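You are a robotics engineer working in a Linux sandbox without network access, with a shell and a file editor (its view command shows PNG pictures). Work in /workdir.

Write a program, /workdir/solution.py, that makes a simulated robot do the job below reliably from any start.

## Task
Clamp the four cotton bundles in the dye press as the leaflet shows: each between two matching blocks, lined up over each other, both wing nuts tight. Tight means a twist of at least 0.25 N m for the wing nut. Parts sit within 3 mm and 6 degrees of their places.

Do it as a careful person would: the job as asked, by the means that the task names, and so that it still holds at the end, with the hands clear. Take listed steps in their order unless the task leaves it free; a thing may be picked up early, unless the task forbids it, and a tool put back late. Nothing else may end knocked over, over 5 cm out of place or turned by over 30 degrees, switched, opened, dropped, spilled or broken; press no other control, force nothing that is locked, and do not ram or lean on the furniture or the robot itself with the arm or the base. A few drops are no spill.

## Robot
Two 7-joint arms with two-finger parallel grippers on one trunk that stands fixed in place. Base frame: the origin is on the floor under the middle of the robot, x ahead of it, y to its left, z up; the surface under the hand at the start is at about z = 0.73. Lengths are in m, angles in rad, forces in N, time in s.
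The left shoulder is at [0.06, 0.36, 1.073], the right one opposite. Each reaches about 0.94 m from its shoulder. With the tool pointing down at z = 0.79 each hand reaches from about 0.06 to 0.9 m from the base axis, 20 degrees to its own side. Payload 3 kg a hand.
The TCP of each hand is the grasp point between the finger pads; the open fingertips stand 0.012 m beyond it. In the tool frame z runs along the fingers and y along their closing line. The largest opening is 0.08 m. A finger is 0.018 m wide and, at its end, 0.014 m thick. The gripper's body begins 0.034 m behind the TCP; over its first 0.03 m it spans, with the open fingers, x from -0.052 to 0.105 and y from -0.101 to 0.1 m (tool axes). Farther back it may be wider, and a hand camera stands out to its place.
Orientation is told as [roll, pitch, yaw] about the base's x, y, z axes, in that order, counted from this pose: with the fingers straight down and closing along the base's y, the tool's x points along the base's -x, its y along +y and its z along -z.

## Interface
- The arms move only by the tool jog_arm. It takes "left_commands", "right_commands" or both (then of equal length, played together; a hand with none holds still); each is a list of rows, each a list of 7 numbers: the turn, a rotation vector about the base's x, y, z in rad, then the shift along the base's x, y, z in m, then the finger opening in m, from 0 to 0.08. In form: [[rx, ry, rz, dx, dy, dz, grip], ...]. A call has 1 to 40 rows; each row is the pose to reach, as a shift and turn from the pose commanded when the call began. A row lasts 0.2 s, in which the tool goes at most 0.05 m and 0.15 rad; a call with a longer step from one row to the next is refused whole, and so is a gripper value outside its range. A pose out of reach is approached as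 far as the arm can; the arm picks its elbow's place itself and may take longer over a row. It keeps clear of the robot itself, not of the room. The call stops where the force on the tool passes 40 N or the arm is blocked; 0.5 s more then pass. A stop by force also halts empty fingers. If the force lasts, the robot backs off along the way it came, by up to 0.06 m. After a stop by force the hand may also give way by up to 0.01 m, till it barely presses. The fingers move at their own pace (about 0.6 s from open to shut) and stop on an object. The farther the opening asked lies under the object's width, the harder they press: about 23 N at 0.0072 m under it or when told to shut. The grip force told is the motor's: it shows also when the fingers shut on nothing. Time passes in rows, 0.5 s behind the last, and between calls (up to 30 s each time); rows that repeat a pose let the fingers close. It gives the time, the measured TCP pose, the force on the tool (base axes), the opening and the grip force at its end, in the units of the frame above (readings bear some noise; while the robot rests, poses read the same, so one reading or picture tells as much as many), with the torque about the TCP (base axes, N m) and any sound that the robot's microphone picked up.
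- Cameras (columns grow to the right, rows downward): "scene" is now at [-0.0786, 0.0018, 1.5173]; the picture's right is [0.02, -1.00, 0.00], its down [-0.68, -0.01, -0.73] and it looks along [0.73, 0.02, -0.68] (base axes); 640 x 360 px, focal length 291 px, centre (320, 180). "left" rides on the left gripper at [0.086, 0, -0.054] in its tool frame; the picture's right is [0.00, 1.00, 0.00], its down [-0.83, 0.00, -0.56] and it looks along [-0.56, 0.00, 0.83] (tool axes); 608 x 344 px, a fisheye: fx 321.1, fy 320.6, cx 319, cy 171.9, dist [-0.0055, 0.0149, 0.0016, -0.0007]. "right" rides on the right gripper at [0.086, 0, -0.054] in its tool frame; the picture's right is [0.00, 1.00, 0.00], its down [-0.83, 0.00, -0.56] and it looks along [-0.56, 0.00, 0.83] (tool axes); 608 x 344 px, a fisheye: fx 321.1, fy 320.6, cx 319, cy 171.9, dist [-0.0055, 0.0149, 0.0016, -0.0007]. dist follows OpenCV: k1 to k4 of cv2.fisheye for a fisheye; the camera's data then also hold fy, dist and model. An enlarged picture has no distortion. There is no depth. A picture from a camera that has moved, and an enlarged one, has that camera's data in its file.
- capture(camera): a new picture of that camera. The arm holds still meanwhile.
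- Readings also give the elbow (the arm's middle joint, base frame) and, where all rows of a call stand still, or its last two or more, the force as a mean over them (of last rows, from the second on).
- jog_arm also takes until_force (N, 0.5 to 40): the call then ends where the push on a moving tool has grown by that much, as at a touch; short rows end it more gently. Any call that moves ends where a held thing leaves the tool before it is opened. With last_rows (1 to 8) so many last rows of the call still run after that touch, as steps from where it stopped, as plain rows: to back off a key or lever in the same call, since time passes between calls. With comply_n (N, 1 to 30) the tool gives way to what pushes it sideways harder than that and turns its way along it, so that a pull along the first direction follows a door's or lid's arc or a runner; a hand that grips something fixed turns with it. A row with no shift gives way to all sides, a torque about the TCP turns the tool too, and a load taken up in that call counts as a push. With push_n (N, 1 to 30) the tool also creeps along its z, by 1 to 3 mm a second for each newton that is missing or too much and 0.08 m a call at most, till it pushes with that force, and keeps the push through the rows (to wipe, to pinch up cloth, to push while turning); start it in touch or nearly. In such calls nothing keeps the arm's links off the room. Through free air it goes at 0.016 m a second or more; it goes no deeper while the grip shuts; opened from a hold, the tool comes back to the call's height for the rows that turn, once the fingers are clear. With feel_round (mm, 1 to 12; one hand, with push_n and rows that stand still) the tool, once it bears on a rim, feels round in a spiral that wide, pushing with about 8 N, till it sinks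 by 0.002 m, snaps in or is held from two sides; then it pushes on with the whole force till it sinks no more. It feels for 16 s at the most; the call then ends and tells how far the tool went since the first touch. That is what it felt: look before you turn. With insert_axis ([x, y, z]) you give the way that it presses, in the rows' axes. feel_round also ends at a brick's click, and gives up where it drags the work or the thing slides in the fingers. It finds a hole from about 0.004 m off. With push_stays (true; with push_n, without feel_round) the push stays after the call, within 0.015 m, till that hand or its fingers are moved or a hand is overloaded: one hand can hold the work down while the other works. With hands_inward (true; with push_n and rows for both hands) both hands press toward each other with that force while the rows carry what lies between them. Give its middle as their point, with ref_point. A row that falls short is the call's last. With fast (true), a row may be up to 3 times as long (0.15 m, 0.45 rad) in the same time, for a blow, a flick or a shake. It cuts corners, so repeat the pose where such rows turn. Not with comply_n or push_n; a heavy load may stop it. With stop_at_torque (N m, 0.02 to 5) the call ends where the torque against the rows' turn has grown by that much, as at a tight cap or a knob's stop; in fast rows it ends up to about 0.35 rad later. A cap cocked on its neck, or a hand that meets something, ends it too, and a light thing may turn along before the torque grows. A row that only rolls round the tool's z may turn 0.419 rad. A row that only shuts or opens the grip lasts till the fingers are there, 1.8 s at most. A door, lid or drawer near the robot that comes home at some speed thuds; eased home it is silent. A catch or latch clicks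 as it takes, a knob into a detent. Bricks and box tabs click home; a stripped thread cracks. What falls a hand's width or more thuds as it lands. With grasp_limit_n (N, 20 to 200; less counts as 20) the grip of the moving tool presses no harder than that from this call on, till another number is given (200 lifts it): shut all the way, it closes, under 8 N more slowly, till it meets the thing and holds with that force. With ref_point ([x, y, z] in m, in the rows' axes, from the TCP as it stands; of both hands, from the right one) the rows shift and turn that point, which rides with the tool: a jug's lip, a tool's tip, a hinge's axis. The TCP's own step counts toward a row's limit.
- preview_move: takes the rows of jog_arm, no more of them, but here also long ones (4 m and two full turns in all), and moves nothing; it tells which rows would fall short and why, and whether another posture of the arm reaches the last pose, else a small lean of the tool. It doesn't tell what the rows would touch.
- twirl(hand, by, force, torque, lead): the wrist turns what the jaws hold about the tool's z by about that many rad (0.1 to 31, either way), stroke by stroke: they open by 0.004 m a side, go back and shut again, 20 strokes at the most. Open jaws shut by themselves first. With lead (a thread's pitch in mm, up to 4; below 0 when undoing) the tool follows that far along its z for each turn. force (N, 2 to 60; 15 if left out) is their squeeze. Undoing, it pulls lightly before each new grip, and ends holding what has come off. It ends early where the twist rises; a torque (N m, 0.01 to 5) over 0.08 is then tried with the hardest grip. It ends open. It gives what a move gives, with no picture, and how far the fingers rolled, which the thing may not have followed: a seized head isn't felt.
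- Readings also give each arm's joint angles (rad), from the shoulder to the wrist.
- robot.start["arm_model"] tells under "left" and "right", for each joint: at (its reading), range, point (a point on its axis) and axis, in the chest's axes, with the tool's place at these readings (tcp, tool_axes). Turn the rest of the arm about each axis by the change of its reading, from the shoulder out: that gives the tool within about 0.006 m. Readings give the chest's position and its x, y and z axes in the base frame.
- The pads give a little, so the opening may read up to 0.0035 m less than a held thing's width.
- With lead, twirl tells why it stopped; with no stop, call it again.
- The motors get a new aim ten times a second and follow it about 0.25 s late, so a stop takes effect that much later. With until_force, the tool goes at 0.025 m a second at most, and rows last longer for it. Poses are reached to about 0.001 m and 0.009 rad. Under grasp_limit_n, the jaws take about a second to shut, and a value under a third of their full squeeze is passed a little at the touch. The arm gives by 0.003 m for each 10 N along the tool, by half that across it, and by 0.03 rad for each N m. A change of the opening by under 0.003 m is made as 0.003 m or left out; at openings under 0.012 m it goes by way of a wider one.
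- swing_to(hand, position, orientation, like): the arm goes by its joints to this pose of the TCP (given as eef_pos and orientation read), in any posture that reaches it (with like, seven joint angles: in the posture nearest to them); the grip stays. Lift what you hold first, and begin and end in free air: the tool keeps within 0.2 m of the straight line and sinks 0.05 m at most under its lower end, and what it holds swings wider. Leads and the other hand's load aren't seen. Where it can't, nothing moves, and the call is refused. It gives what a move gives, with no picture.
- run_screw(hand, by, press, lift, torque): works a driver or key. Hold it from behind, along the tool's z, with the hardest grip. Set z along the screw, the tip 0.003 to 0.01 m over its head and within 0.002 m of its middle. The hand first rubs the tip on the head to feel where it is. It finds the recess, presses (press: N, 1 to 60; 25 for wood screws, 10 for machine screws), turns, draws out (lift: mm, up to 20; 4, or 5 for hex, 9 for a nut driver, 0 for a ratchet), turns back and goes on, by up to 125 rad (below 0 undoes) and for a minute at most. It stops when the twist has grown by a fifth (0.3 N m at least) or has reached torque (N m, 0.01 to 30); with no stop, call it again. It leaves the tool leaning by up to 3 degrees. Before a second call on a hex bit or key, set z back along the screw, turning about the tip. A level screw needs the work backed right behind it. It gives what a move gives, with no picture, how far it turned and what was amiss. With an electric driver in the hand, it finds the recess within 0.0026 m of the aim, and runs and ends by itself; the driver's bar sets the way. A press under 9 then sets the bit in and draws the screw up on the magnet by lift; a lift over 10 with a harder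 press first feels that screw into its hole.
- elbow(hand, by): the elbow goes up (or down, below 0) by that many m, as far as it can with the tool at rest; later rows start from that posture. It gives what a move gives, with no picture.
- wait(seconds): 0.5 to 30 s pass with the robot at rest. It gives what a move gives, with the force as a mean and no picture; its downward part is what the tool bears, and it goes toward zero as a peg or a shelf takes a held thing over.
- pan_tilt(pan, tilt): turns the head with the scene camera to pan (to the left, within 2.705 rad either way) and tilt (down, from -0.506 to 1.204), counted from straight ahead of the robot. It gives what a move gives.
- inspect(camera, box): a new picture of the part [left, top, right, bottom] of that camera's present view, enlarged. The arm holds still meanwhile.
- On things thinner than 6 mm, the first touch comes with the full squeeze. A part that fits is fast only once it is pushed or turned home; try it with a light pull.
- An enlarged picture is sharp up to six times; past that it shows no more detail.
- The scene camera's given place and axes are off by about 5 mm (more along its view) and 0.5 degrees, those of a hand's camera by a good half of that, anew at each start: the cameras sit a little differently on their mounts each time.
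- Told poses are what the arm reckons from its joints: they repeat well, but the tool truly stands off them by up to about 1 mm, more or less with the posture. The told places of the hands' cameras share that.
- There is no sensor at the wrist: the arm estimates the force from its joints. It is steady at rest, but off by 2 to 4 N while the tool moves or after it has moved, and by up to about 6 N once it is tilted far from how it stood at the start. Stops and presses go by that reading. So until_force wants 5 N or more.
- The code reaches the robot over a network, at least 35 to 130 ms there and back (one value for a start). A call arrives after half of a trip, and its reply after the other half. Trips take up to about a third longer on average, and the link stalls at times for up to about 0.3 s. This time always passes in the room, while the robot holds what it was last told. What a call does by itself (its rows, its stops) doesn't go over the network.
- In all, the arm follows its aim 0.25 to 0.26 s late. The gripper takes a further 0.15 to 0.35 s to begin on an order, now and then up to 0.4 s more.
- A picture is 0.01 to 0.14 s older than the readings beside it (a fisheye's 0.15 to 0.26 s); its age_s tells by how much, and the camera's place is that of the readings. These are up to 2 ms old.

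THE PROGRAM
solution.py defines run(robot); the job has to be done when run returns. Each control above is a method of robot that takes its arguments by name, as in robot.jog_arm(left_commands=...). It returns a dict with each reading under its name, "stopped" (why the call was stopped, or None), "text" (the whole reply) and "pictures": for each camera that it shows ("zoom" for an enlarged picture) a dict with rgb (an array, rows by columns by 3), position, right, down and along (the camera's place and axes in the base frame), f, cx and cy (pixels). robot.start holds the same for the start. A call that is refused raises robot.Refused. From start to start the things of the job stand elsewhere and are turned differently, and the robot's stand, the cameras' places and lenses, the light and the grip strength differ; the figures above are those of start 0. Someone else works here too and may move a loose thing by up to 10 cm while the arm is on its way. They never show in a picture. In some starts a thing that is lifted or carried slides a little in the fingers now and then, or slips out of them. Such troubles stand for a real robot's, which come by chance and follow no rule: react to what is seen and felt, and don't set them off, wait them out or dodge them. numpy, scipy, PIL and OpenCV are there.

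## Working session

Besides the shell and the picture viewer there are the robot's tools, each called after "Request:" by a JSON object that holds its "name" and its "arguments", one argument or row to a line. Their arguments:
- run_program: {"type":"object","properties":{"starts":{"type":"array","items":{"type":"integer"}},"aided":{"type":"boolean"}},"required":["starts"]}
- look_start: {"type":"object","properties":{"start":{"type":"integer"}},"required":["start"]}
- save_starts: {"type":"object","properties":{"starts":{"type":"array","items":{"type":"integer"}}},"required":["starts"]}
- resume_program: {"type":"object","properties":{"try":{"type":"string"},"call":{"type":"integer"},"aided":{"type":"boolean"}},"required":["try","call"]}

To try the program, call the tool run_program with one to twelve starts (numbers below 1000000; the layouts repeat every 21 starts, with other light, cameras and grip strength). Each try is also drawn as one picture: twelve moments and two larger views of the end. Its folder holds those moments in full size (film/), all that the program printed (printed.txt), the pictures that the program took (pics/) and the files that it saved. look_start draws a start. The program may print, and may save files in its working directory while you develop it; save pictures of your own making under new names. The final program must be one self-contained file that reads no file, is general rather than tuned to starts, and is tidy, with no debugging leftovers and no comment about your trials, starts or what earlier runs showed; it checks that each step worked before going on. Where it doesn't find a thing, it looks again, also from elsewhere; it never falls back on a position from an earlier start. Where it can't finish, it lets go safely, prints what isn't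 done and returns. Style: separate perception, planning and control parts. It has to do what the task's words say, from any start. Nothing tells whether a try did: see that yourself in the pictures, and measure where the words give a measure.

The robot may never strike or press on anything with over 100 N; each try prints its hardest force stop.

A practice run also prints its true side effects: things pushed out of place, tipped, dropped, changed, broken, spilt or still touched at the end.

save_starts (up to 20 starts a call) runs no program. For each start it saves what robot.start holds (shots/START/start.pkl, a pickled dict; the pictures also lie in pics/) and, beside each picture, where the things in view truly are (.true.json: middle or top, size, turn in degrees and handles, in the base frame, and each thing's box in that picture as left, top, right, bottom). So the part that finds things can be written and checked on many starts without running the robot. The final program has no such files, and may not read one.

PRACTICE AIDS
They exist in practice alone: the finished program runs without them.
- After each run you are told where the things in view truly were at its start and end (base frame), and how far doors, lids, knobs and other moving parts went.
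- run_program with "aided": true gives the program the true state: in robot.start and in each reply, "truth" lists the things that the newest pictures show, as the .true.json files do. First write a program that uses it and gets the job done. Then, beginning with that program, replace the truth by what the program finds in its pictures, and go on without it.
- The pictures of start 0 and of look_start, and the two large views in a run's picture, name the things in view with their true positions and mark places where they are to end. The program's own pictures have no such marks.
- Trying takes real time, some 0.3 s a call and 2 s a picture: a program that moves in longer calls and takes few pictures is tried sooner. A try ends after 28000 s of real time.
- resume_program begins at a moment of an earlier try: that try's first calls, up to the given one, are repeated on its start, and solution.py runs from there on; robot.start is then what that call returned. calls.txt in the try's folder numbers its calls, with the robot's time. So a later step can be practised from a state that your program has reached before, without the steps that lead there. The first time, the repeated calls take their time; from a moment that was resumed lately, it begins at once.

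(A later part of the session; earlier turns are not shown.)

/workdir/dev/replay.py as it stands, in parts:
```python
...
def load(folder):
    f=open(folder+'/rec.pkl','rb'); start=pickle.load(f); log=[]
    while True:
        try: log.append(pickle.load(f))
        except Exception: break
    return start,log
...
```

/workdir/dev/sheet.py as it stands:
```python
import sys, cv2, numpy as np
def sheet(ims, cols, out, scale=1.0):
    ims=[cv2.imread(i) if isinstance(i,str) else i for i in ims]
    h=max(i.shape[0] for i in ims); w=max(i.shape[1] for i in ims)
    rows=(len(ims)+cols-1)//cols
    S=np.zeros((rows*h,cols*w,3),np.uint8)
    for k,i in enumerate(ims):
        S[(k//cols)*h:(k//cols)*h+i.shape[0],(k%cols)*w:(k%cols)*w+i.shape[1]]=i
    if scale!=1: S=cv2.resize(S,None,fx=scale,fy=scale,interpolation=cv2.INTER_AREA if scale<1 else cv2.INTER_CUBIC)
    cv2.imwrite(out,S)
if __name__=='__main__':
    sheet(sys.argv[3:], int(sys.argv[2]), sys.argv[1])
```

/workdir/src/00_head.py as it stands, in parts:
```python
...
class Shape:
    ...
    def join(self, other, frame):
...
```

```bash
cd /workdir && cat src/20_perception.py
```

```text
# ======================================================================================
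# Perception
# ======================================================================================

def camera_pose(picture):
    axes = np.stack([picture["right"], picture["down"], picture["along"]], 1)
    return pose(picture["position"], turn=Rotation.from_matrix(axes).as_rotvec())


def sample(image, pixels):
    return cv2.remap(image, pixels.astype(np.float32), None, cv2.INTER_LINEAR,
                     borderMode=cv2.BORDER_REPLICATE)


class View:
    """A picture without distortion, its camera's pose and the bodies that stand before the lens."""

    def __init__(self, picture, frame, hiders=(), tool=None):
        self.rgb = cv2.GaussianBlur(picture["rgb"].astype(np.float32), (0, 0), 0.8)
        self.size = np.array(self.rgb.shape[1::-1])
        self.focal = picture["f"]
        self.centre = np.array([picture["cx"], picture["cy"]]) - 0.5
        self.pose, self.eye = frame, frame[:3, 3]
        self.hiders, self.tool = list(hiders), tool
        self._edge_maps, self._blurred = {}, {1: self.rgb}

    def project(self, points):
        local = (points - self.eye) @ self.pose[:3, :3]
        return self.centre + self.focal * local[..., :2] / np.maximum(local[..., 2:], 1e-3)

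    def shows(self, points):
        pixels = self.project(points)
        return ((pixels > 3) & (pixels < self.size - 4)).all(-1)

    def along_rays(self, points, z):
        """Where the lines of sight through the points meet the level z."""
        rays = points - self.eye
        return self.eye + rays * (z - self.eye[2]) / np.minimum(rays[..., 2:], -1e-3)

    def on_level(self, pixels, z):
        return self.along_rays(apply(self.pose, with_z((pixels - self.centre) / self.focal, 1)), z)

    def pixel_size(self, points):
        return max(np.median((points - self.eye) @ self.pose[:3, 2]), 0.02) / self.focal

    def outline(self, shape, frame, hiders):
        """The edge samples of a body that show here: their indices, pixels and normals."""
        shown = shape.visible(apply(inv(frame), self.eye))
        points = apply(frame, shape.points[shown])
        clear = self.shows(points)
        for other, place in self.hiders + list(hiders):
            back = inv(place)
            clear[clear] = ~other.hides(apply(back, points[clear]), apply(back, self.eye), 0.001)
        shown, points = shown[clear], points[clear]
        pixels = self.project(points)
        along = unit(self.project(points + 1e-4 * shape.tangents[shown] @ frame[:3, :3].T) - pixels)
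        return shown, pixels, along[:, ::-1] * [-1, 1]

    def edge_maps(self, shrink):
        """How clearly the shrunk picture has an edge at each pixel, for eight directions."""
        if shrink not in self._edge_maps:
            small = cv2.resize(self.rgb, None, fx=1 / shrink, fy=1 / shrink, interpolation=cv2.INTER_AREA)
            across, down = (cv2.Sobel(small, -1, *order, scale=1 / 8) for order in ((1, 0), (0, 1)))
            light = cv2.blur(small.mean(2), (3, 3)) + 25
            slopes = np.array([norm(c * across + s * down, axis=2) / light
                               for c, s in heading(np.arange(8) * np.pi / 8).astype(np.float32)])
            slopes = np.maximum(slopes - np.roll(slopes, 4, 0), 0)
            self._edge_maps[shrink] = np.array([cv2.GaussianBlur(s / (s + 0.08), (0, 0), 0.7) for s in slopes])
        return self._edge_maps[shrink]

    def nearest_edges(self, pixels, normals, reach, coarse):
        """For each pixel the way along its normal to the likeliest edge; nan where there is none."""
        if coarse not in self._blurred:
            self._blurred[coarse] = cv2.GaussianBlur(self.rgb, (0, 0), 0.8 * np.sqrt(coarse ** 2 - 1))
        image, normals, reach = self._blurred[coarse], normals * coarse, max(2.5, reach / coarse)
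        ways = np.arange(-np.ceil(reach) - 1.5, np.ceil(reach) + 1.6, 0.5)
        lines = pixels[:, None] + ways[:, None] * normals[:, None]
        sideways = (normals[:, ::-1] * [1, -1])[:, None]
        colours = sum(sample(image, lines + k * sideways) for k in (-2, -1, 0, 1, 2)) / 5
        slope = norm(colours[:, 4:] - colours[:, :-4], axis=2) / 2
        before, here, after = slope[:, :-2], slope[:, 1:-1], slope[:, 2:]
        contrast = here / (colours[:, 3:-3].mean(2) + 25)
        merit = (contrast / (contrast + 0.08) * np.exp(-1.4 * (ways[3:-3] / reach) ** 2)
                 * ((here > before) & (here >= after) & (contrast > 0.025)))
        best = np.arange(len(pixels)), merit.argmax(1)
        fine = 0.25 * (before - after)[best] / np.minimum((before - 2 * here + after)[best], -1e-9)
        return np.where(merit[best] > 0, coarse * (ways[3:-3][best[1]] + fine), np.nan)


@dataclass
class Fit:
    """A body's pose, how many of its edge samples could show and how many lie on edges."""
    pose: np.ndarray
    shown: int
    met: int

    @property
    def support(self):
        return self.met / max(self.shown, 25)

    @property
    def evidence(self):
        return self.met - 0.55 * self.shown


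def adjust(scene, spread, reaches, start=0.0):
    """Find the numbers for which the edges of a scene lie best on the edges in its pictures.

    scene(numbers) lists (view, shape, pose, hiders); spread tells how far from 0 each number may
    be expected. Edges are sought within each of the reaches in turn. Gives the numbers and the fits.
    """
    spread = np.maximum(spread, 1e-7)
    numbers = np.zeros(len(spread)) + start
    for reach in reaches:
        matches = []
        for view, shape, frame, hiders in scene(numbers):
            shown, pixels, normals = view.outline(shape, frame, hiders)
            points, ways, size = shape.points[shown], np.zeros(0), 1.0
            if len(shown):
                size = view.pixel_size(apply(frame, points))
                ways = view.nearest_edges(pixels, normals, reach / size, max(1, int(shape.fuzz / size)))
            found = ~np.isnan(ways)
            targets = pixels[found] + ways[found, None] * normals[found]
            matches.append((points[found], targets, normals[found] / max(0.6, shape.fuzz / size), len(shown)))

        def misses(values):
            return [((view.project(apply(frame, points)) - targets) * normals).sum(1)
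                    for (view, _, frame, _), (points, targets, normals, _) in zip(scene(values), matches)]

        miss = np.concatenate(misses(numbers))
        slopes = np.stack([np.concatenate(misses(numbers + 1e-6 * axis)) - miss
                           for axis in np.eye(len(numbers))], 1) / 1e-6
        shares = np.concatenate([np.full(len(m[0]), min(1, 80 / max(m[3], 1))) for m in matches])
        change = np.zeros(len(numbers))
        for slack in np.geomspace(max(1.0, reach / 0.0004), 1, 6):
            weights = shares / (1 + ((miss + slopes @ change) / slack) ** 2)
            change = -np.linalg.solve(slopes.T @ (weights[:, None] * slopes) + np.diag(spread ** -2.0),
                                      slopes.T @ (weights * miss) + numbers / spread ** 2)
        numbers = numbers + change
    return numbers, [Fit(sight[2], match[3], int((np.abs(miss) < 2).sum()))
                     for sight, match, miss in zip(scene(numbers), matches, misses(numbers))]


def search(view, shape, guesses, span, hiders=(), axes=EYE[:2, :3]):
    """Slide each guessed pose over the span along two axes; gives them best first."""
    size = view.pixel_size(guesses[0][:3, 3])
    shrink = max(1, round(span / 8 / size))
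    maps = view.edge_maps(shrink)
    count = min(10, int(np.ceil(span / size / shrink)))
    shifts = grid(*[np.linspace(-span, span, 2 * count + 1)] * 2) @ axes
    ranked = []
    for guess in guesses:
        shown, _, normals = view.outline(shape, guess, hiders)
        if len(shown) < 12:
            continue
        some = slice(None, None, 1 + len(shown) // 220)
        directions = np.round(np.arctan2(normals[some, 1], normals[some, 0]) * 8 / np.pi).astype(int) % 8
        pixels = view.project(apply(guess, shape.points[shown[some]]) + shifts[:, None])
        cells = np.clip((pixels + 0.5) / shrink, 0, np.array(maps.shape[:0:-1]) - 1).astype(int)
        scores = maps[directions, cells[..., 1], cells[..., 0]].mean(1)
        ranked.append((scores.max(), pose(shifts[scores.argmax()]) @ guess))
    return [frame for _, frame in sorted(ranked, key=lambda entry: -entry[0])]


RESTING = (0.005, 0.005, 0, 0, 0, 0.2)
STEADY = (0.0005, 0.0005, 0.0003, 0, 0, 0.001)
UNSURE = (0.005, 0.005, 0.003, 0.1, 0.1, 0.2)


def locate(view, shape, guesses, span, spread=RESTING, hiders=(), axes=EYE[:2, :3], tries=2):
    """The best fit of a body near one of the guessed poses."""
    fits = [Fit(guesses[0], 100, 0)]
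    for start in search(view, shape, guesses, span, hiders, axes)[:tries]:
        reaches = (max(0.0015, span / 5), 0.0015, 0.001, 0.0006)
        fits += adjust(lambda x: [(view, shape, moved(start, x), hiders)], spread, reaches)[1]
    return max(fits, key=lambda fit: fit.support)


def swivelled(frame, angles):
    return [moved(frame, (0, 0, 0, 0, 0, angle)) for angle in angles]


def tints(rgb):
    """Log ratios of red and blue to green, which shade leaves much as they are, and log green."""
    logs = np.log(rgb + 6)
    return np.stack([logs[..., 0] - logs[..., 1], logs[..., 2] - logs[..., 1], logs[..., 1]], -1)


def find_mat(view):
    """The pose of the green mat, its x pointing away from the robot; None if it isn't in view."""
    tint = tints(view.rgb)
    green = ((tint[..., 0] < -0.25) & (tint[..., 1] < 0.2)).astype(np.uint8)
    green = cv2.morphologyEx(green, cv2.MORPH_OPEN, np.ones((2, 2), np.uint8))
    count, labels, stats, _ = cv2.connectedComponentsWithStats(green, connectivity=4)
    if count < 2:
        return None
    pixels = np.argwhere(labels == 1 + stats[1:, cv2.CC_STAT_AREA].argmax())[:, ::-1]
    middle, sides, angle = cv2.minAreaRect(view.on_level(pixels, MAT_Z)[:, :2].astype(np.float32))
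    if np.abs(np.sort(sides) / MAT_SIZE - 1).max() > 0.25:
        return None
    return pose((*middle, MAT_Z), wrap(np.radians(angle + 90 * (sides[0] > sides[1])), np.pi))


def resting_poses(kind, spot, mat):
    """The ways in which a part may lie about that spot: on the mat, beside it or across its edge."""
    local = apply(inv(mat), (*spot, MAT_Z))[:2]
    over = np.abs(local) - MAT_SIZE / 2
    away = mat[:3, over.argmax()] * np.sign(local[over.argmax()])
    reach = min(kind.radius, 0.03)
    ways = []
    if over.max() < 0.008:
        ways.append(pose((*spot, MAT_Z)))
    if over.max() > reach - 0.012:
        ways.append(pose((*spot, TABLE_Z)))
    if -0.014 < over.max() < reach + 0.006:
        for past in (0.15 * reach, 0.6 * reach):
            tilt = np.arcsin(MAT_THICKNESS / (reach + past))
            ways.append(pose((*spot, MAT_Z - past * np.sin(tilt)), turn=tilt * np.cross(UP, away)))
    return ways


@dataclass
class Blob:
    middle: np.ndarray
    radius: float  # of the largest disc that it holds
    length: float  # of its core
    axis: float


class Clutter:
    """A map, on and around the mat, of what a view shows to be neither mat nor table."""

    CELL = 0.001
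    LOW, HIGH = -MAT_SIZE / 2 - [0, 0.12], MAT_SIZE / 2 + [0.012, 0.12]

    def __init__(self, view, mat):
        self.view, self.mat = view, mat
        axes = [np.arange(low, high, self.CELL) for low, high in zip(self.LOW, self.HIGH)]
        local = grid(*axes).reshape(len(axes[0]), -1, 2)
        points = apply(mat, with_z(local, 0))
        tint = tints(sample(view.rgb, view.project(points)))
        outside, shown = box_gap(local, MAT_SIZE / 2), view.shows(points)
        on_mat, on_table = shown & (outside < -0.003), shown & (outside > 0.012)
        green = np.median(tint[on_mat], axis=0)
        self.mask = (on_mat & ((tint[..., 0] > green[0] + 0.27) | (tint[..., 2] < green[2] - 1))).astype(np.uint8)
        if on_table.any():
            change = tint - np.median(tint[on_table], axis=0)
            self.mask |= on_table & ((norm(change[..., :2], axis=-1) > 0.12) | (change[..., 2] < -0.9))
        self.mask = cv2.morphologyEx(self.mask, cv2.MORPH_CLOSE, np.ones((3, 3), np.uint8))
        _, labels, stats, _ = cv2.connectedComponentsWithStats(1 - self.mask, connectivity=4)
        self.mask[(stats[:, cv2.CC_STAT_AREA] * self.CELL ** 2 < 0.002)[labels]] = 1
        self.whole = self.mask.copy()
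        self.judged = on_mat | on_table
        for body in view.hiders:
            self.erase(body, 0.012)

    def cells(self, points):
        local = apply(inv(self.mat), self.view.along_rays(points, MAT_Z))[..., :2]
        return np.clip((local - self.LOW) / self.CELL, -9999, 9999)[..., ::-1].round().astype(np.int32)

    def silhouette(self, body):
        shape, frame = body
        image = np.zeros_like(self.mask)
        for corners in shape.corners:
            cv2.fillConvexPoly(image, cv2.convexHull(self.cells(apply(frame, corners))), 1)
        return image

    def filled(self, body):
        """The share of a body's silhouette that the map bears out."""
        inside = (self.silhouette(body) > 0) & self.judged
        return self.whole[inside].mean() if inside.any() else 0.0

    def erase(self, body, margin=0.004):
        size = 2 * round(margin / self.CELL) + 1
        self.mask[cv2.dilate(self.silhouette(body), np.ones((size, size), np.uint8)) > 0] = 0

    def blobs(self):
        """What is left on the map, thickest first; the caller erases what it makes out."""
        for _ in range(60):
            depth = cv2.distanceTransform(np.pad(self.mask, 1), cv2.DIST_L2, 5)[1:-1, 1:-1]
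            peak = np.unravel_index(depth.argmax(), depth.shape)
            radius = float(depth[peak])
            if radius * self.CELL < 0.0025:
                return
            labels = cv2.connectedComponents((depth > 0.72 * radius).astype(np.uint8))[1]
            core = labels == labels[peak]
            points = apply(self.mat, with_z(np.argwhere(core) * self.CELL + self.LOW, 0))
            middle = points.mean(0)
            axis = np.linalg.svd((points - middle).T @ (points - middle))[0][:, 0]
            yield Blob(middle, radius * self.CELL, np.ptp(points @ axis), np.arctan2(axis[1], axis[0]))
            if self.mask[peak]:
                self.mask[cv2.distanceTransform((~core).astype(np.uint8), cv2.DIST_L2, 5) < radius] = 0


def likely_kinds(blob):
    if blob.length > 0.13:
        return (BASE,) if blob.radius > 0.042 else (BOARD, BAR) if blob.radius > 0.022 else ()
    sizes = (((BUNDLE,), 0.023, 0.05), (BLOCKS, 0.014, 0.034), ((WASHER,), 0.003, 0.02), ((NUT,), 0, 0.016))
    return [kind for kinds, least, most in sizes if least < blob.radius < most for kind in kinds]


def fit_blob(view, blob, kind, mat, hiders):
    """The best fit of that kind of part to a blob."""
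    spot = view.along_rays(blob.middle, MAT_Z + kind.height / 2)[:2]
    if kind.radius > 0.1:
        yaws = blob.axis + np.add.outer((0, np.pi)[:3 - kind.folds], (-0.04, -0.02, 0, 0.02, 0.04)).ravel()
    else:
        yaws = [0] if kind.is_round else np.arange(0, 2 * np.pi / kind.folds - 0.01, np.pi / 18)
    attitudes = [[pose(yaw=yaw) for yaw in yaws]]
    if kind is NUT:
        attitudes.append([pose(yaw=yaw) @ NUT_LYING for yaw in np.arange(36) * np.pi / 18])
    fits = []
    for rest in resting_poses(kind, spot, mat):
        spread = UNSURE if tilt_of(rest) > 0.01 else RESTING
        fits += [locate(view, kind.shape, [rest @ turn for turn in turns], 0.014, spread, hiders)
                 for turns in attitudes]
    return max(fits, key=lambda fit: fit.support - 0.08 * (0.1 < tilt_of(fit.pose) < 1.2))


def is_found(kind, fit):
    return fit.support > (0.6 if kind is BUNDLE else 0.68)


def find_again(view, part, hiders, spread=RESTING, span=0.008):
    """The pose of a part that should be about where it was."""
    fit = locate(view, part.kind.shape, [part.pose], span, spread, hiders)
    log("seen", fit, part.pose)
    if not is_found(part.kind, fit):
        raise Trouble(f"the {part.kind.name} isn't where it was expected")
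    return fit.pose


def follow_load(view, load):
    """Bring a load's pose up to date; gives whether it has shifted in the fingers."""
    shape, before = load.kind.shape, view.tool @ load.seeming
    fit = locate(view, shape, [before], 0.006, UNSURE, axes=view.tool[:3, 1:3].T)
    log("held", fit, before)
    if not is_found(load.kind, fit):
        raise Trouble(f"the {load.kind.name} has slipped in the fingers")
    shown, pixels, normals = view.outline(shape, before, ())
    points = apply(fit.pose, shape.points[shown])
    if np.std(((view.project(points) - pixels) * normals).sum(1)) * view.pixel_size(points) < shape.fuzz:
        return False
    load.pose, load.seeming = inv(view.tool) @ fit.pose @ inv(load.seeming) @ load.pose, inv(view.tool) @ fit.pose
    log("SLID")
    return True


def follow_press(view, landmark, bench, hiders=()):
    """The pose of the press from a body that is part of it, given in its frame."""
    shape, place = landmark
    hiders = [*hiders, *((part.kind.shape, bench.press @ part.pose) for part in bench.stack if part.kind.shape is not shape)]
    fit = locate(view, shape, [bench.press @ place], 0.003, STEADY, hiders)
    log("press", fit, bench.press @ place)
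    if fit.support < 0.6:
        raise Trouble("the press isn't where it was")
    return fit.pose @ inv(place)


class Eyes:
    """The three cameras, with what has been learnt about how they sit on their mounts."""

    def __init__(self, link):
        self.link = link
        self.lenses = dict(link.robot.start["pictures"])
        self.mounts = {hand: inv(link.tool(hand)) @ camera_pose(self.lenses[hand]) for hand in HANDS}
        self.corrections = {camera: EYE for camera in self.lenses}

    def turn_head(self, pan, tilt):
        self.link.call("pan_tilt", pan=float(pan), tilt=float(tilt))
        self.lenses["scene"] = self.link.call("capture", camera="scene")["pictures"]["scene"]

    def box_around(self, camera, points):
        """The part of a camera's picture that holds the points."""
        lens = self.lenses[camera]
        frame = self.link.tool(camera) @ self.mounts[camera] if camera in HANDS else camera_pose(lens)
        local = apply(inv(frame @ self.corrections[camera]), points)
        off_axis = np.arctan2(norm(local[:, :2], axis=1), local[:, 2])
        spread = off_axis if "dist" in lens else np.tan(np.minimum(off_axis, 1.4))
        pixels = lens["f"] * spread[:, None] * unit(local[:, :2]) + [lens["cx"], lens["cy"]]
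        size = np.array(lens["rgb"].shape[1::-1])
        half = np.maximum(np.ptp(pixels, axis=0), size / 7) / 2
        middle = np.clip((pixels.min(0) + pixels.max(0)) / 2, 20 - half, size - 20 + half)
        return [int(v) for v in np.r_[np.maximum(middle - half, 0), np.minimum(middle + half + 1, size)]]

    def view(self, camera, picture):
        if camera not in HANDS:
            return View(picture, camera_pose(picture) @ self.corrections[camera])
        frame = pose(self.link.offsets[camera]) @ camera_pose(picture)
        tool = frame @ inv(self.mounts[camera])
        return View(picture, frame @ self.corrections[camera], [(hand_shape(self.link.width(camera)), tool)], tool)

    def look(self, camera, points):
        """An enlarged view of the points."""
        self.link.come_to_rest()
        reply = self.link.call("inspect", camera=camera, box=self.box_around(camera, np.array(points)))
        return self.view(camera, reply["pictures"]["zoom"])

    def look_at(self, camera, *bodies, margin=0.01):
        corners = np.concatenate([apply(frame, np.concatenate(shape.corners)) for shape, frame in bodies])
        return self.look(camera, (corners[:, None] + with_z(rectangle(2, 2) * margin, 0)).reshape(-1, 3))

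    def mat(self):
        """The mat's pose; the head turns to other sides if it isn't in view."""
        for head in (None, (0, 0.75), (0.5, 0.75), (-0.5, 0.75), (0, 1.1), (0, 0.4)):
            if head:
                self.turn_head(*head)
            picture = self.link.call("capture", camera="scene")["pictures"]["scene"]
            rough = find_mat(self.view("scene", picture))
            if rough is not None:
                view = self.look_at("scene", (MAT, rough))
                fit = locate(view, MAT, swivelled(rough, (-0.02, -0.01, 0, 0.01, 0.02)), 0.03,
                             (0.01, 0.01, 0.005, 0.01, 0.01, 0.05))
                if fit.support > 0.6:
                    return pose(view.along_rays(fit.pose[:3, 3], MAT_Z), yaw_of(fit.pose))
        return None

    def survey(self, camera, mat, known=(), wanted=None):
        """The parts that a camera sees on and around the mat, apart from the known bodies."""
        clutter = Clutter(self.look(camera, apply(mat, with_z(rectangle(*MAT_SIZE + [0.04, 0.12]), 0))), mat)
        for body in known:
            clutter.erase(body)
        views, parts = [], []
        for blob in clutter.blobs():
            kinds = [kind for kind in likely_kinds(blob) if wanted is None or kind in wanted]
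            if not kinds:
                continue
            half = (0.15, 0.07) if blob.length > 0.13 else (0.05, 0.05)
            around = apply(pose(blob.middle, blob.axis), with_z(2 * rectangle(*half), 0))
            view = next((view for view in views if view.shows(around).all()), None)
            if view is None:
                view = self.look(camera, around)
                views.append(view)
            found = []
            for kind in kinds:
                fit = fit_blob(view, blob, kind, mat, known)
                if is_found(kind, fit) and clutter.filled((kind.shape, fit.pose)) > (0.15 if kind in (WASHER, NUT) else 0.7):
                    found.append((fit.evidence * kind.shape.step, Part(kind, fit.pose)))
            if found:
                part = max(found, key=lambda entry: entry[0])[1]
                clutter.erase(part.body)
                if all(norm(part.middle - other.middle) > 0.015 for other in parts):
                    parts.append(part)
        return parts

    def calibrate(self, sights):
        """Learn how the cameras sit and how far the arms are off, from the pads and the press.

        Each sight is (camera, view, shape, pose as that view shows it). Gives the press's pose.
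        """
        first = at_height(levelled(sights[0][3]), MAT_Z)
        spreads = {"press": (0.02, 0.02, 0, 0, 0, 0.1), "scene": (0.007,) * 3 + (0.009,) * 3}
        for hand in HANDS:
            spreads[hand], spreads[hand + " arm"] = (0.003,) * 3 + (0.005,) * 3, (0.0008,) * 3 + (0,) * 3
        spreads.update({view: (0.0003,) * 3 + (0.001,) * 3 for _, view, shape, _ in sights if shape is BASE.shape})
        spread = np.concatenate(list(spreads.values()))

        def scene(numbers):
            changes, listed = dict(zip(spreads, numbers.reshape(-1, 6))), []
            for camera, view, shape, _ in sights:
                true = view.tool
                if shape is BASE.shape:
                    true = moved(first, changes["press"] + changes[view] - changes.get(camera + " arm", 0))
                listed.append((view, shape, view.pose @ inv(view.pose @ moved(EYE, changes[camera])) @ true, ()))
            return listed

        def mismatch(numbers):
            pixels = [view.project(apply(seeming, shape.points[::9])) - view.project(apply(sight[3], shape.points[::9]))
                      for (view, shape, seeming, _), sight in zip(scene(numbers * spread), sights)]
            return np.r_[np.concatenate(pixels).ravel() / 2, numbers]

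        start = least_squares(mismatch, np.zeros(len(spread)), max_nfev=8).x * spread
        numbers, fits = adjust(scene, spread, (0.001, 0.0008, 0.0006), start)
        if min(fit.support for fit in fits) < 0.55:
            raise Trouble("the cameras don't agree on where the press is")
        changes = dict(zip(spreads, numbers.reshape(-1, 6)))
        for camera in self.corrections:
            self.corrections[camera] = self.corrections[camera] @ moved(EYE, changes[camera])
        for hand in HANDS:
            self.link.offsets[hand] += changes[hand + " arm"][:3]
        return moved(first, changes["press"])
```

```bash
cd /workdir && cat src/30_planning.py src/40_control.py src/50_job.py
```

```text
# ======================================================================================
# Planning
# ======================================================================================

UPPER_ARM, FOREARM, WRIST_OFFSET, TOOL_LENGTH = 0.3266, 0.3928, 0.088, 0.207
EASY_STRETCH, FULL_STRETCH = 0.695, 0.711
WRIST_MIDDLE, WRIST_RANGE = 0.785, 3.0  # the last 0.14 rad of that range come from the elbow
OVER_RODS = MAT_Z + ROD_TOP + 0.04
HOVER = 0.04
CLEARANCE = 0.003
SPARE_OPENING = 0.01


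def shoulder(hand):
    return np.array([0.06, 0.36 * SIDE[hand], 1.073])


def bearing(hand, point):
    x, y = point[:2] - shoulder(hand)[:2]
    return np.arctan2(y, x)


def tool_pose(position, yaw, lean=(0, 0, 0)):
    """The tool pointing down at that yaw, then leant by a level rotation vector."""
    return pose(position, turn=lean) @ pose(yaw=yaw) @ DOWN


def yaw_and_lean(hand, tool):
    """The reverse of tool_pose, with the yaw counted so that it lies in the wrist's range."""
    middle = bearing(hand, tool[:3, 3]) - SIDE[hand] * WRIST_MIDDLE
    yaw = middle + wrap(yaw_of(tool @ DOWN) - middle)
    return yaw, turn_of(tool @ DOWN @ pose(yaw=-yaw))


def posture(hand, tool):
    """With the elbow up: the wrist's distance from the shoulder, its roll off the middle, its bend."""
    axis, root = tool[:3, 2], shoulder(hand)
    flange, elbow = tool[:3, 3] - TOOL_LENGTH * axis, root
    for _ in range(3):
        ahead = unit(flange - elbow - axis * (axis @ (flange - elbow)))
        wrist = flange - WRIST_OFFSET * ahead
        stretch, line = norm(wrist - root), unit(wrist - root)
        along = min(UPPER_ARM, (stretch ** 2 + UPPER_ARM ** 2 - FOREARM ** 2) / (2 * stretch))
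        elbow = root + along * line + np.sqrt(max(0, UPPER_ARM ** 2 - along ** 2)) * unit(UP - line * line[2])
    roll = np.arctan2(-ahead @ tool[:3, 1], -ahead @ tool[:3, 0])
    forearm = unit(wrist - elbow)
    return stretch, wrap(roll + SIDE[hand] * WRIST_MIDDLE), np.arctan2(forearm @ ahead, forearm @ axis)


def strain(hand, tool):
    """How near a pose is to the arm's limits: 0 where it is easy, infinite where it is out of reach."""
    stretch, roll, bend = posture(hand, tool)
    if not (0.25 < stretch < FULL_STRETCH and abs(roll) < WRIST_RANGE and bend > 0.1):
        return np.inf
    return 40 * max(0, stretch - EASY_STRETCH) + max(0, abs(roll) - 2.7)


def parking(hand):
    return tool_pose((0.40, 0.56 * SIDE[hand], 0.98), -0.3 * SIDE[hand])


def lookout(hand, point, yaw, height, slant=0.45):
    """A tool pose in reach whose camera sees the point from that high, about that far off plumb."""
    tool = tool_pose((0, 0, 0), yaw)
    tool[:3, 3] = point - apply(tool, CAMERA_AT + height * np.array([-np.tan(slant), 0, 1]))
    while posture(hand, tool)[0] > EASY_STRETCH:
        tool[:2, 3] -= 0.01 * heading(bearing(hand, tool[:3, 3]))
    return tool


def hand_gap(tool, opening, surroundings):
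    """How far the hand is from its surroundings; the fingertips may come nearer end on."""
    limits = np.array(finger_boxes(opening) + list(HAND_BOXES))
    limits[:, 2] = np.minimum(limits[:, 2], FINGER_TIP - CLEARANCE)
    middles, halves = limits.mean(2), np.ptp(limits, axis=2) / 2
    corners = apply(tool, middles[:, None] + halves[:, None] * grid(*[(-1, 1)] * 3)).reshape(-1, 3)
    near = ((surroundings.points > corners.min(0) - 0.02) & (surroundings.points < corners.max(0) + 0.02)).all(1)
    points = apply(inv(tool), surroundings.points[near])
    return min(surroundings.gap(corners), box_gap(points[:, None] - middles, halves).min(initial=1))


def clearing_height(part, press):
    """How far a part is lifted before it is carried; one that sits on the rods has to leave them."""
    rods = apply(inv(part.pose) @ press, [[x, 0, part.pose[2, 3] - MAT_Z] for x in (-ROD_X, ROD_X)])
    if part.kind in ON_RODS and part.kind.shape.gap(rods) < 0.003:
        return max(0.02, MAT_Z + ROD_TOP + 0.018 - part.pose[2, 3])
    return HOVER


@dataclass
class Hold:
    """A way for a hand to hold a part that lies at a pose."""
    hand: str
    grip: Grip
    pose: np.ndarray
    cost: float

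    @property
    def tool(self):
        return self.pose @ self.grip.tool

    @property
    def opening(self):
        return self.grip.width + SPARE_OPENING


def holds(part, surroundings, hands=HANDS, grips=None):
    """The holds on a part that are in reach and leave the open hand clear."""
    found = []
    for frame, grip in product([part.pose @ turn for turn in part.kind.turns()], grips or part.kind.grips):
        tool = frame @ grip.tool
        if tilt_of(tool @ DOWN) > 0.9:
            continue
        able = [Hold(hand, grip, frame, strain(hand, tool)) for hand in hands]
        able = [hold for hold in able if hold.cost < np.inf]
        gap = hand_gap(tool, able[0].opening, surroundings) if able else 0
        if gap >= CLEARANCE:
            found += [replace(hold, cost=hold.cost + 300 * max(0, 0.004 - gap)) for hold in able]
    return found


@dataclass
class Transfer:
    part: Part
    take: Hold
    put: Hold

    @property
    def cost(self):
        turn = yaw_and_lean(self.take.hand, self.take.tool)[0] - yaw_and_lean(self.put.hand, self.put.tool)[0]
        return self.take.cost + self.put.cost + 0.2 * abs(turn) + norm((self.take.pose - self.put.pose)[:3, 3])


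def best_transfer(parts, goals, bench, hands=HANDS):
    """The cheapest way to bring one of the parts to one of the goal poses in one go, or None."""
    transfers = []
    for part in parts:
        surroundings = bench.surroundings(part)
        takes = holds(part, surroundings, hands)
        puts = [hold for goal in goals for hold in holds(Part(part.kind, goal), surroundings, hands)] if takes else []
        transfers += [Transfer(part, take, put) for take, put in product(takes, puts)
                      if take.hand == put.hand and take.grip is put.grip]
    return min(transfers, key=lambda transfer: transfer.cost, default=None)


def between(hand, poses, step, turn_step):
    """Tool poses in short steps from the first of the poses through the others."""
    path = []
    for start, end in zip(poses, poses[1:]):
        (yaw0, lean0), (yaw1, lean1) = yaw_and_lean(hand, start), yaw_and_lean(hand, end)
        shift = end[:3, 3] - start[:3, 3]
        turn = abs(yaw1 - yaw0) + 1.8 * norm(lean1 - lean0)
        count = int(np.ceil(max(norm(shift) / step, turn / turn_step, 1)))
        path += [tool_pose(start[:3, 3] + s * shift, yaw0 + s * (yaw1 - yaw0), lean0 + s * (lean1 - lean0))
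                 for s in np.arange(1, count + 1) / count]
    return path


def route(hand, start, end, opening, load, surroundings):
    """Waypoints from start to end, as low as they can be with the hand and its load well clear."""
    def is_clear(tool):
        room = min(0.015, 0.002 + 0.3 * min(norm((tool - other)[:2, 3]) for other in (start, end)))
        return hand_gap(tool, opening, surroundings) > room and (
            load is None or load.kind.shape.gap(apply(inv(tool @ load.pose), surroundings.points)) > room)

    lowest = max(start[2, 3], end[2, 3])
    for z in np.r_[np.arange(lowest, OVER_RODS + 0.03, 0.02), max(lowest, OVER_RODS + 0.05)]:
        level = [at_height(start, z), at_height(end, z)]
        if all(map(is_clear, between(hand, level, 0.015, 0.1))):
            break
    return level + [end]


# ======================================================================================
# Control
# ======================================================================================

class Link:
    """The robot and its latest readings."""

    def __init__(self, robot):
        self.robot = robot
        self.readings, self.moved = dict(robot.start), False
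        self.offsets = {hand: np.zeros(3) for hand in HANDS}  # from the told to the true tool position

    def call(self, name, **arguments):
        try:
            reply = getattr(self.robot, name)(**arguments)
        except self.robot.Refused as refusal:
            raise Trouble(f"{name} was refused: {refusal}") from refusal
        self.readings.update(reply)
        self.moved = name == "jog_arm"
        return reply

    def come_to_rest(self):
        """Pictures are older than the readings beside them, so the arm has to have stood for a while."""
        if self.moved:
            self.call("wait", seconds=0.6)

    def tool(self, hand):
        turn = Rotation.from_euler("xyz", self.readings[hand + "_orientation"]).as_rotvec()
        return pose(self.readings[hand + "_eef_pos"] + self.offsets[hand], turn=turn) @ DOWN

    def width(self, hand):
        return self.readings[hand + "_grip_width"]


class Arm:
    """One arm. Rows count from the commanded pose, so that pose is kept here as the aim."""

    def __init__(self, link, hand):
        self.link, self.hand = link, hand
        self.aim = link.tool(hand)
        self.opening = min(MAX_OPENING, link.width(hand))
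        self.load = None  # the part in the fingers, with its pose in the tool's frame

    @property
    def aim(self):
        return pose(self.link.offsets[self.hand]) @ self._commanded

    @aim.setter
    def aim(self, frame):
        self._commanded = pose(-self.link.offsets[self.hand]) @ frame

    @property
    def tool(self):
        return self.link.tool(self.hand)

    @property
    def width(self):
        return self.link.width(self.hand)

    @property
    def force(self):
        return np.array(self.link.readings[self.hand + "_contact_force"])

    @property
    def torque(self):
        return self.link.readings[self.hand + "_ft_torque"][2]

    def jog(self, rows, **options):
        rows = [[float(value) for value in (*row, self.opening)] for row in rows]
        return self.link.call("jog_arm", **{self.hand + "_commands": rows}, **options)["stopped"]

    def follow(self, poses, **options):
        """Go through the poses; gives why the arm stopped short, or None."""
        while poses:
            rows, start = [], self.aim
            for frame in poses[:40]:
                turn = turn_of(frame @ inv(start))
                if norm(turn) > 2.95:
                    break
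                rows.append(np.r_[turn, frame[:3, 3] - start[:3, 3]])
            stopped = self.jog(rows, **options)
            self.aim, poses = poses[len(rows) - 1], poses[len(rows):]
            miss = inv(self.aim) @ self.tool
            if stopped or norm(miss[:3, 3]) > 0.008 or norm(turn_of(miss)) > 0.06:
                self.aim = self.tool
                if stopped and "row's line" in stopped and norm(rows[-1][:3]) < 0.01:
                    line = unit(rows[-1][3:])
                    self.aim = pose(line * (line @ (self.tool[:3, 3] - start[:3, 3]))) @ start
                return stopped or "the arm fell short of its aim"
        return None

    def move(self, *targets, step=0.045, turn_step=0.14, **options):
        """Go through free air and come to rest."""
        stopped = self.follow(between(self.hand, [self.aim, *targets], step, turn_step) + [targets[-1]], **options)
        if stopped:
            raise Trouble(stopped)

    def steady(self):
        """In free air: let the reckoned aim drift toward the measured pose, so that errors fade."""
        self.aim = moved(self.aim, 0.25 * np.r_[(self.tool - self.aim)[:3, 3], turn_of(self.tool @ inv(self.aim))])

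    def feel(self, target, force=7.0, creep=0.004):
        """Go straight to the target, the last bit slowly; gives whether it touched on the way."""
        way = target[:3, 3] - self.aim[:3, 3]
        poses = between(self.hand, [self.aim, pose(-min(creep, norm(way)) * unit(way)) @ target], 0.005, 0.05)
        poses += [pose(-left * unit(way)) @ target for left in np.arange(0, min(creep, norm(way)), 0.001)[::-1]]
        stopped = self.follow(poses, until_force=force)
        if stopped and "force" not in stopped:
            raise Trouble(stopped)
        return bool(stopped)

    def grip(self, opening):
        self.opening = float(np.clip(opening, 0, MAX_OPENING))
        self.jog([np.zeros(6)])


# ======================================================================================
# The job
# ======================================================================================

class Job:
    def __init__(self, robot):
        self.link = Link(robot)
        self.eyes = Eyes(self.link)
        self.arms = {hand: Arm(self.link, hand) for hand in HANDS}
        self.bench = Bench()

    def park(self, *hands):
        for hand in hands or HANDS:
            arm = self.arms[hand]
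            if norm(arm.aim - parking(hand)) > 0.03:
                arm.move(at_height(arm.aim, max(arm.aim[2, 3], OVER_RODS)), parking(hand))

    def travel(self, arm, tool):
        self.park(*(hand for hand in HANDS if hand != arm.hand))
        arm.move(*route(arm.hand, arm.aim, tool, max(arm.width, arm.opening), arm.load, self.bench.surroundings()))
        arm.steady()

    def get_bearings(self):
        bench = self.bench
        self.park()
        mat = self.eyes.mat()
        press = self.eyes.survey("scene", mat, wanted=[BASE])[0].pose
        sights = []
        loose = (0.01, 0.01, 0.005, 0.01, 0.01, 0.05)
        for hand in HANDS:
            arm = self.arms[hand]
            arm.opening = MAX_OPENING
            for turn in (1.6, 0.0):
                middle = apply(press, UP * BASE_TOP)
                arm.move(lookout(hand, middle, bearing(hand, middle) - SIDE[hand] * (turn - 0.4), 0.30))
                view = self.eyes.look_at(hand, (BASE.shape, press))
                fit = locate(view, BASE.shape, swivelled(press, (-0.02, 0, 0.02)), 0.03, loose)
                sights.append((hand, view, BASE.shape, fit.pose))
            pads = pad_shape(arm.width)
            view = self.eyes.look(hand, apply(arm.tool, pads.points))
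            view.hiders = []
            guesses = [pose(depth * unit(view.tool[:3, 3] - view.eye)) @ view.tool for depth in np.arange(-4, 5) * 0.0015]
            sights.append((hand, view, pads, locate(view, pads, guesses, 0.008, (0.004,) * 6, axes=view.pose[:3, :2].T).pose))
            self.park(hand)
        view = self.eyes.look_at("scene", (BASE.shape, press))
        sights.append(("scene", view, BASE.shape, locate(view, BASE.shape, [press], 0.005, loose).pose))
        bench.press = self.eyes.calibrate(sights)
        bench.mat = self.eyes.mat()
        bench.loose = self.eyes.survey("scene", bench.mat, [bench.press_body])

    def take(self, part, hold):
        arm, bench, kind = self.arms[hold.hand], self.bench, part.kind
        lift = clearing_height(part, bench.press)
        arm.opening = hold.opening
        self.travel(arm, raised(hold.tool, max(lift, 0.7 * kind.radius)))
        part.pose = hold.pose
        part.pose = find_again(self.eyes.look_at(arm.hand, part.body), part, bench.bodies(part))
        tool = part.pose @ hold.grip.tool
        near = tool @ pose((0, 0, -kind.height - 0.003))
        arm.move(near)
        if arm.feel(tool, creep=0) and norm((arm.aim - tool)[:3, 3]) > 0.002:
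            arm.move(near)
            raise Trouble(f"the fingers met something beside the {kind.name}")
        arm.grip(0)
        log("width", arm.width - hold.grip.width)
        if not -0.006 < arm.width - hold.grip.width < 0.002:
            arm.grip(hold.opening)
            raise Trouble(f"the {kind.name} isn't between the fingers")
        view = self.eyes.look_at(arm.hand, part.body)
        part.pose = find_again(view, part, (), span=0.003)
        arm.load = Load(kind, inv(view.tool) @ part.pose, inv(view.tool) @ find_again(view, part, (), UNSURE, 0.001))
        bench.loose.remove(part)
        arm.move(raised(arm.aim, lift), step=0.02)
        return arm

    def mount(self, transfer):
        bench, kind = self.bench, transfer.part.kind
        place = inv(bench.press) @ transfer.put.pose
        lift = clearing_height(Part(kind, transfer.put.pose), bench.press)
        arm = self.arms[transfer.take.hand]
        landmark = next((part.body for part in bench.stack if part.kind is BOARD), (BASE.shape, EYE))
        if kind in (BOARD, BAR):
            arm.opening = MAX_OPENING
            self.travel(arm, raised(transfer.put.tool, lift + 0.04))
            bench.press = follow_press(self.eyes.look_at(arm.hand, bench.press_body), (BASE.shape, EYE), bench)
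        elif kind in ON_RODS:
            landmark = ROD_TIP, pose((place[0, 3], 0, 0))
        self.take(transfer.part, transfer.take)

        def over(height):
            return raised(bench.press @ place @ inv(arm.load.pose), height)

        self.travel(arm, over(lift))
        entry = ROD_TOP - place[2, 3] if kind in ON_RODS else POCKET_DEPTH
        for height in (lift, entry + 0.008):
            arm.move(over(height))
            view = self.eyes.look_at(arm.hand, (kind.shape, arm.aim @ arm.load.pose), (kind.shape, raised(bench.press @ place, entry - 0.01)))
            follow_load(view, arm.load)
            held = kind.shape, view.tool @ arm.load.pose
            if kind in (BOARD, BAR):
                view = self.eyes.look_at("scene", bench.press_body, held)
                hand = hand_shape(arm.width), arm.aim
                press = follow_press(view, (BASE.shape, EYE), bench, [held, hand])
                seen = inv(press) @ find_again(view, Part(kind, held[1]), [hand])
                shift = (seen - inv(bench.press) @ held[1])[0, 3] * bench.press[:3, 0]
                log("along", norm(shift))
                arm.load.pose = pose(arm.aim[:3, :3].T @ shift) @ arm.load.pose
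            else:
                bench.press = follow_press(view, landmark, bench, [held])
            if kind in ON_RODS:
                break
        arm.move(over(entry + 0.003))
        if kind is NUT:
            return
        touched = arm.feel(over(-0.004), creep=0.012)
        log("touch", touched, (arm.aim - over(0))[2, 3], arm.force)
        arm.grip(transfer.put.opening)
        part, arm.load = Part(kind, bench.press @ place), None
        arm.move(raised(arm.aim, max(HOVER, 0.7 * kind.radius)), step=0.02)
        view = self.eyes.look_at(arm.hand, part.body, margin=0.03)
        find_again(view, part, [bench.press_body], UNSURE)
        bench.stack.append(Part(kind, place))

    def add_next(self):
        bench = self.bench
        step = leaflet()[len(bench.stack)]
        parts = [part for part in bench.loose if part.kind is step.kind]
        log("==", len(bench.stack), step.kind.name)
        self.mount(best_transfer(parts, [bench.press @ step.pose], bench))


def run(robot):
    Job(robot).get_bearings()
```

```bash
cd /workdir && cat dev/rec.py dev/t_stack.py dev/replay.py
```

```text
# ---- dev: recorder
import pickle, time, traceback
class Rec:
    def __init__(s, robot):
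        s.r=robot; s.start=robot.start; s.Refused=robot.Refused; s.n=0; s.f=open('rec.pkl','wb'); pickle.dump(dict(robot.start),s.f); s.truth=robot.start.get('truth')
    def __getattr__(s,name):
        def f(**kw):
            s.n+=1
            try: r=getattr(s.r,name)(**kw)
            except s.Refused as e:
                pickle.dump((name,kw,str(e)),s.f); raise
            o=dict(r)
            o['pictures']={c:{**p,'rgb':cv2.imencode('.png',p['rgb'],[cv2.IMWRITE_PNG_COMPRESSION,1])[1]} for c,p in r['pictures'].items()}
            pickle.dump((name,kw,o),s.f); s.f.flush()
            if r.get('truth'): s.truth=r['truth']
            return r
        return f
def run(robot):
    try: main(Rec(robot))
    except Exception: print(traceback.format_exc()[-900:]); raise SystemExit(1)
def _f(v):
    if isinstance(v,(float,np.floating)): return '%.1f'%(v*1000) if abs(v)<0.2 else '%.2f'%v
    if isinstance(v,np.ndarray): return '['+' '.join('%.1f'%x for x in v.ravel())+']'
    return str(v)
def log(*a):
    if len(a)==3 and isinstance(a[1],Fit):
        f,e=a[1],a[2]; a=(a[0],'%.2f/%d'%(f.support,f.shown),(f.pose-e)[:3,3]*1000,np.degrees(turn_of(f.pose@inv(e))))
    print('%d'%job.link.robot.n,' '.join(_f(v) for v in a))
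def dump_state(job):
    kinds={id(k):k.name for k in KINDS}
    b=job.bench; P=lambda ps:[(p.kind.name,p.pose) for p in ps]
    return dict(mat=b.mat,press=b.press,stack=P(b.stack),loose=P(b.loose),backdrop=[(s.corners,f) for s,f in b.backdrop],offs=job.link.offsets,corr=job.eyes.corrections,mounts=job.eyes.mounts,
        lenses={c:{**l,'rgb':np.zeros(l['rgb'].shape,np.uint8)} for c,l in job.eyes.lenses.items()},
        arms={h:(a.aim,a.opening,P([a.load]) if a.load else None) for h,a in job.arms.items()})
KINDS=BLOCKS+(BOARD,BAR,BUNDLE,WASHER,NUT)
def save(job):
    import gzip
    pickle.dump(dump_state(job),gzip.open('state_%d.pkl'%job.link.robot.n,'wb'))
def restore(robot,path):
    import gzip
    d=pickle.load(gzip.open(path,'rb')); K={k.name:k for k in KINDS}; P=lambda ps:[Part(K[n],T) for n,T in ps]
    robot.start=dict(robot.start); robot.start['pictures']=d['lenses']
    job=Job(robot); b=job.bench
    b.mat,b.press,b.stack,b.loose=d['mat'],d['press'],P(d['stack']),P(d['loose'])
    b.backdrop=[(Shape(0).box(*np.c_[c[0].min(0),c[0].max(0)]),f) for c,f in d['backdrop']]
    job.eyes.corrections,job.eyes.mounts,job.link.offsets=d['corr'],d['mounts'],d['offs']
    for h,(aim,op,load) in d['arms'].items():
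        a=job.arms[h]; a.aim,a.opening,a.load=aim,op,P(load)[0] if load else None
    return job
def main(robot):
    global job
    job=Job(robot); job.get_bearings()
    while len(job.bench.stack)<16:
        save(job); job.add_next()
    save(job)
    for p in job.bench.loose: print(p.kind.name,p.middle,tilt_of(p.pose))
"""offline replay of a recorded run: R=Replay('runs/009_start4'); S.main(R)"""
import sys, pickle, cv2, numpy as np
sys.path.insert(0,'/workdir'); sys.path.insert(0,'/workdir/dev')
import solution as S
from sheet import sheet
class End(BaseException): pass
def load(folder):
    f=open(folder+'/rec.pkl','rb'); start=pickle.load(f); log=[]
    while True:
        try: log.append(pickle.load(f))
        except Exception: break
    return start,log
def decode(o):
    o=dict(o); o['pictures']={c:{**p,'rgb':cv2.imdecode(p['rgb'],1)} for c,p in o['pictures'].items()}; return o
class Replay:
    class Refused(Exception): pass
    def __init__(s,folder,stop=None,strict=False):
        s.start,s.log=load(folder); s.n=0; s.stop=stop; s.strict=strict; s.truth=s.start.get('truth')
    def __getattr__(s,name):
        def f(**kw):
            if s.n>=len(s.log) or s.n==s.stop: raise End('end of log')
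            n,k,o=s.log[s.n]
            if n!=name or k.get('camera')!=kw.get('camera'): raise End(f'diverged at {s.n+1}: {name} vs {n}')
            if 'box' in k and np.abs(np.array(k['box'])-kw['box']).max()>12: print('box differs at',s.n+1,k['box'],kw['box'])
            s.n+=1
            if isinstance(o,str): raise s.Refused(o)
            if o.get('truth'): s.truth=o['truth']
            return decode(o)
        return f
def draw(view,bodies,hiders=(),scale=1,colour=(255,0,255),img=None,label=None):
    if img is None:
        img=np.ascontiguousarray(np.clip(view.rgb,0,255).astype(np.uint8)[:,:,::-1])
        if scale!=1: img=cv2.resize(img,None,fx=scale,fy=scale,interpolation=cv2.INTER_CUBIC)
    for shape,T in bodies:
        _,px,_=view.outline(shape,T,hiders)
        for u in px: cv2.circle(img,tuple(np.round(((u+.5)*scale-.5)*16).astype(int).tolist()),12,colour,-1,cv2.LINE_AA,4)
    if label: cv2.putText(img,label,(4,16),0,0.55,(0,255,255),1,cv2.LINE_AA)
    return img
CALLS=[]
def spy():
    """record every locate() call: (view, shape, guesses, fit, hiders)"""
    orig=S.locate
    def locate(view,shape,guesses,span,*a,**k):
        fit=orig(view,shape,guesses,span,*a,**k); CALLS.append((view,shape,guesses,fit,k.get('hiders',a[1] if len(a)>1 else ()))); return fit
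    S.locate=locate
def lenient():
    """replay with changed code: the aim follows the recorded tool pose"""
    of=S.Arm.follow
    def follow(s,poses,**k):
        r=of(s,poses,**k); s.aim=s.tool
        return None if r and 'fell short of its aim' in r else r
    S.Arm.follow=follow
def state(folder,n):
    R=Replay(folder); job=S.restore(R,f'{folder}/state_{n}.pkl'); S.job=job; R.n=n
    for _,_,o in R.log[:n]:
        if not isinstance(o,str): job.link.readings.update(o)
    return job
np.set_printoptions(precision=4,suppress=True,linewidth=200)
MARKS={}
def rerun(folder,stop=None,quiet=False):
    """replay a run with the present code; MARKS[n] lists the locate calls made after call n"""
    lenient(); spy(); S.save=lambda j:None; R=Replay(folder,stop); ol=S.locate
    if quiet: S.log=lambda *a:None
    def loc(*a,**k):
        f=ol(*a,**k); MARKS.setdefault(R.n,[]).append(CALLS.pop()); return f
    S.locate=loc
    try: S.main(R)
    except BaseException as e: print('END',repr(e),R.n)
    return R
def show(ns,cols=3,scale=0.7):
    ims=[]
    for n in ns:
        im=None
        for (v,sh,g,f,h),c in zip(MARKS[n],((255,0,255),(0,255,255),(255,255,0),(0,0,255))): im=draw(v,[(sh,f.pose)],h,img=im,colour=c,label=str(n))
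        ims.append(im)
    sheet(ims,cols,'/tmp/s.png',scale)
```

```bash
cd /workdir && ls runs shots 2>/dev/null | head -60; ls runs/011_start8 runs/014_start8 | head -60; cat dev/sheet.py; tail -5 runs/011_start8/calls.txt
```

```text
runs:
002_start0
003_start5
004_start1
004_start2
004_start3
004_start4
004_start6
004_start7
004_start8
004_start9
005_start6
006_start5
007_start5
008_start4
009_start4
010_start0
010_start2
010_start4
010_start5
011_start8
012_start8
013_start8
014_start8
015_start8

shots:
0
1
2
3
4
5
6
7
8
9
runs/011_start8:
calls.txt
film
film.png
pics
printed.txt
rec.pkl
solution.py
state_101.pkl
state_117.pkl
state_134.pkl
state_154.pkl
state_34.pkl
state_50.pkl
state_67.pkl
state_84.pkl

runs/014_start8:
calls.txt
film
film.png
pics
printed.txt
rec.pkl
solution.py
state_107.pkl
state_39.pkl
state_61.pkl
state_84.pkl
import sys, cv2, numpy as np
def sheet(ims, cols, out, scale=1.0):
    ims=[cv2.imread(i) if isinstance(i,str) else i for i in ims]
    h=max(i.shape[0] for i in ims); w=max(i.shape[1] for i in ims)
    rows=(len(ims)+cols-1)//cols
    S=np.zeros((rows*h,cols*w,3),np.uint8)
    for k,i in enumerate(ims):
        S[(k//cols)*h:(k//cols)*h+i.shape[0],(k%cols)*w:(k%cols)*w+i.shape[1]]=i
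    if scale!=1: S=cv2.resize(S,None,fx=scale,fy=scale,interpolation=cv2.INTER_AREA if scale<1 else cv2.INTER_CUBIC)
    cv2.imwrite(out,S)
if __name__=='__main__':
    sheet(sys.argv[3:], int(sys.argv[2]), sys.argv[1])
150 204.2 s jog_arm
151 210.5 s jog_arm
152 211.6 s jog_arm
153 213.2 s jog_arm
154 213.2 s inspect
```

View /workdir/start0/pics/000_scene.png

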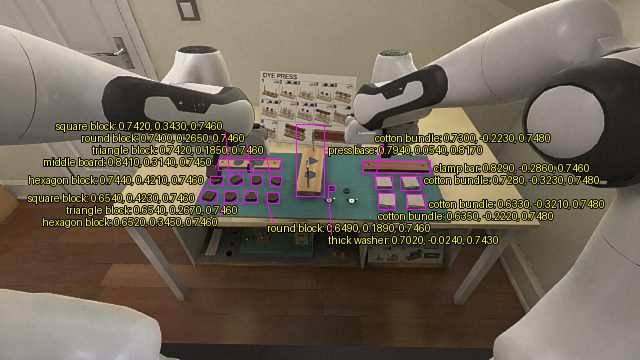

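```bash
cd /workdir && python3 - <<'E'
import json,glob
for s in range(10):
    f=glob.glob(f'shots/{s}/pics/*scene*.true.json')[0]
    d=json.load(open(f))
    if s==0: print(type(d), (d if isinstance(d,list) else list(d.items()))[0])
    L=d if isinstance(d,list) else d['things']
    print(s,' | '.join(f"{t['name'][:6]} {t.get('middle',t.get('top'))[0]:.3f},{t.get('middle',t.get('top'))[1]:.3f},{t.get('turn_deg',t.get('turn',''))}" for t in L if any(k in t['name'] for k in ('press','board','bar','washer'))))
E
nproc; free -g
```

```text
<class 'dict'> ('time_s', 0.0)
2
               total        used        free      shared  buff/cache   available
Mem:               3           0           3           0           0           3
Swap:              0           0           0Traceback (most recent call last):
  File "<stdin>", line 7, in <module>
  File "<stdin>", line 7, in <genexpr>
TypeError: 'NoneType' object is not subscriptable
```

```bash
cd /workdir && python3 - <<'E'
import json,glob
d=json.load(open(glob.glob(f'shots/0/pics/*scene*.true.json')[0]))
print(d.keys()); print(d['things'][0])
E
```

```text
dict_keys(['time_s', 'things'])
{'name': 'press base', 'centre': [0.794, 0.054, 0.817], 'size': [0.26, 0.09, 0.157], 'yaw': 177.0, 'tilt': 0, 'foot_top_z': [0.739, 0.896], 'box': [296, 124, 324, 196]}
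```

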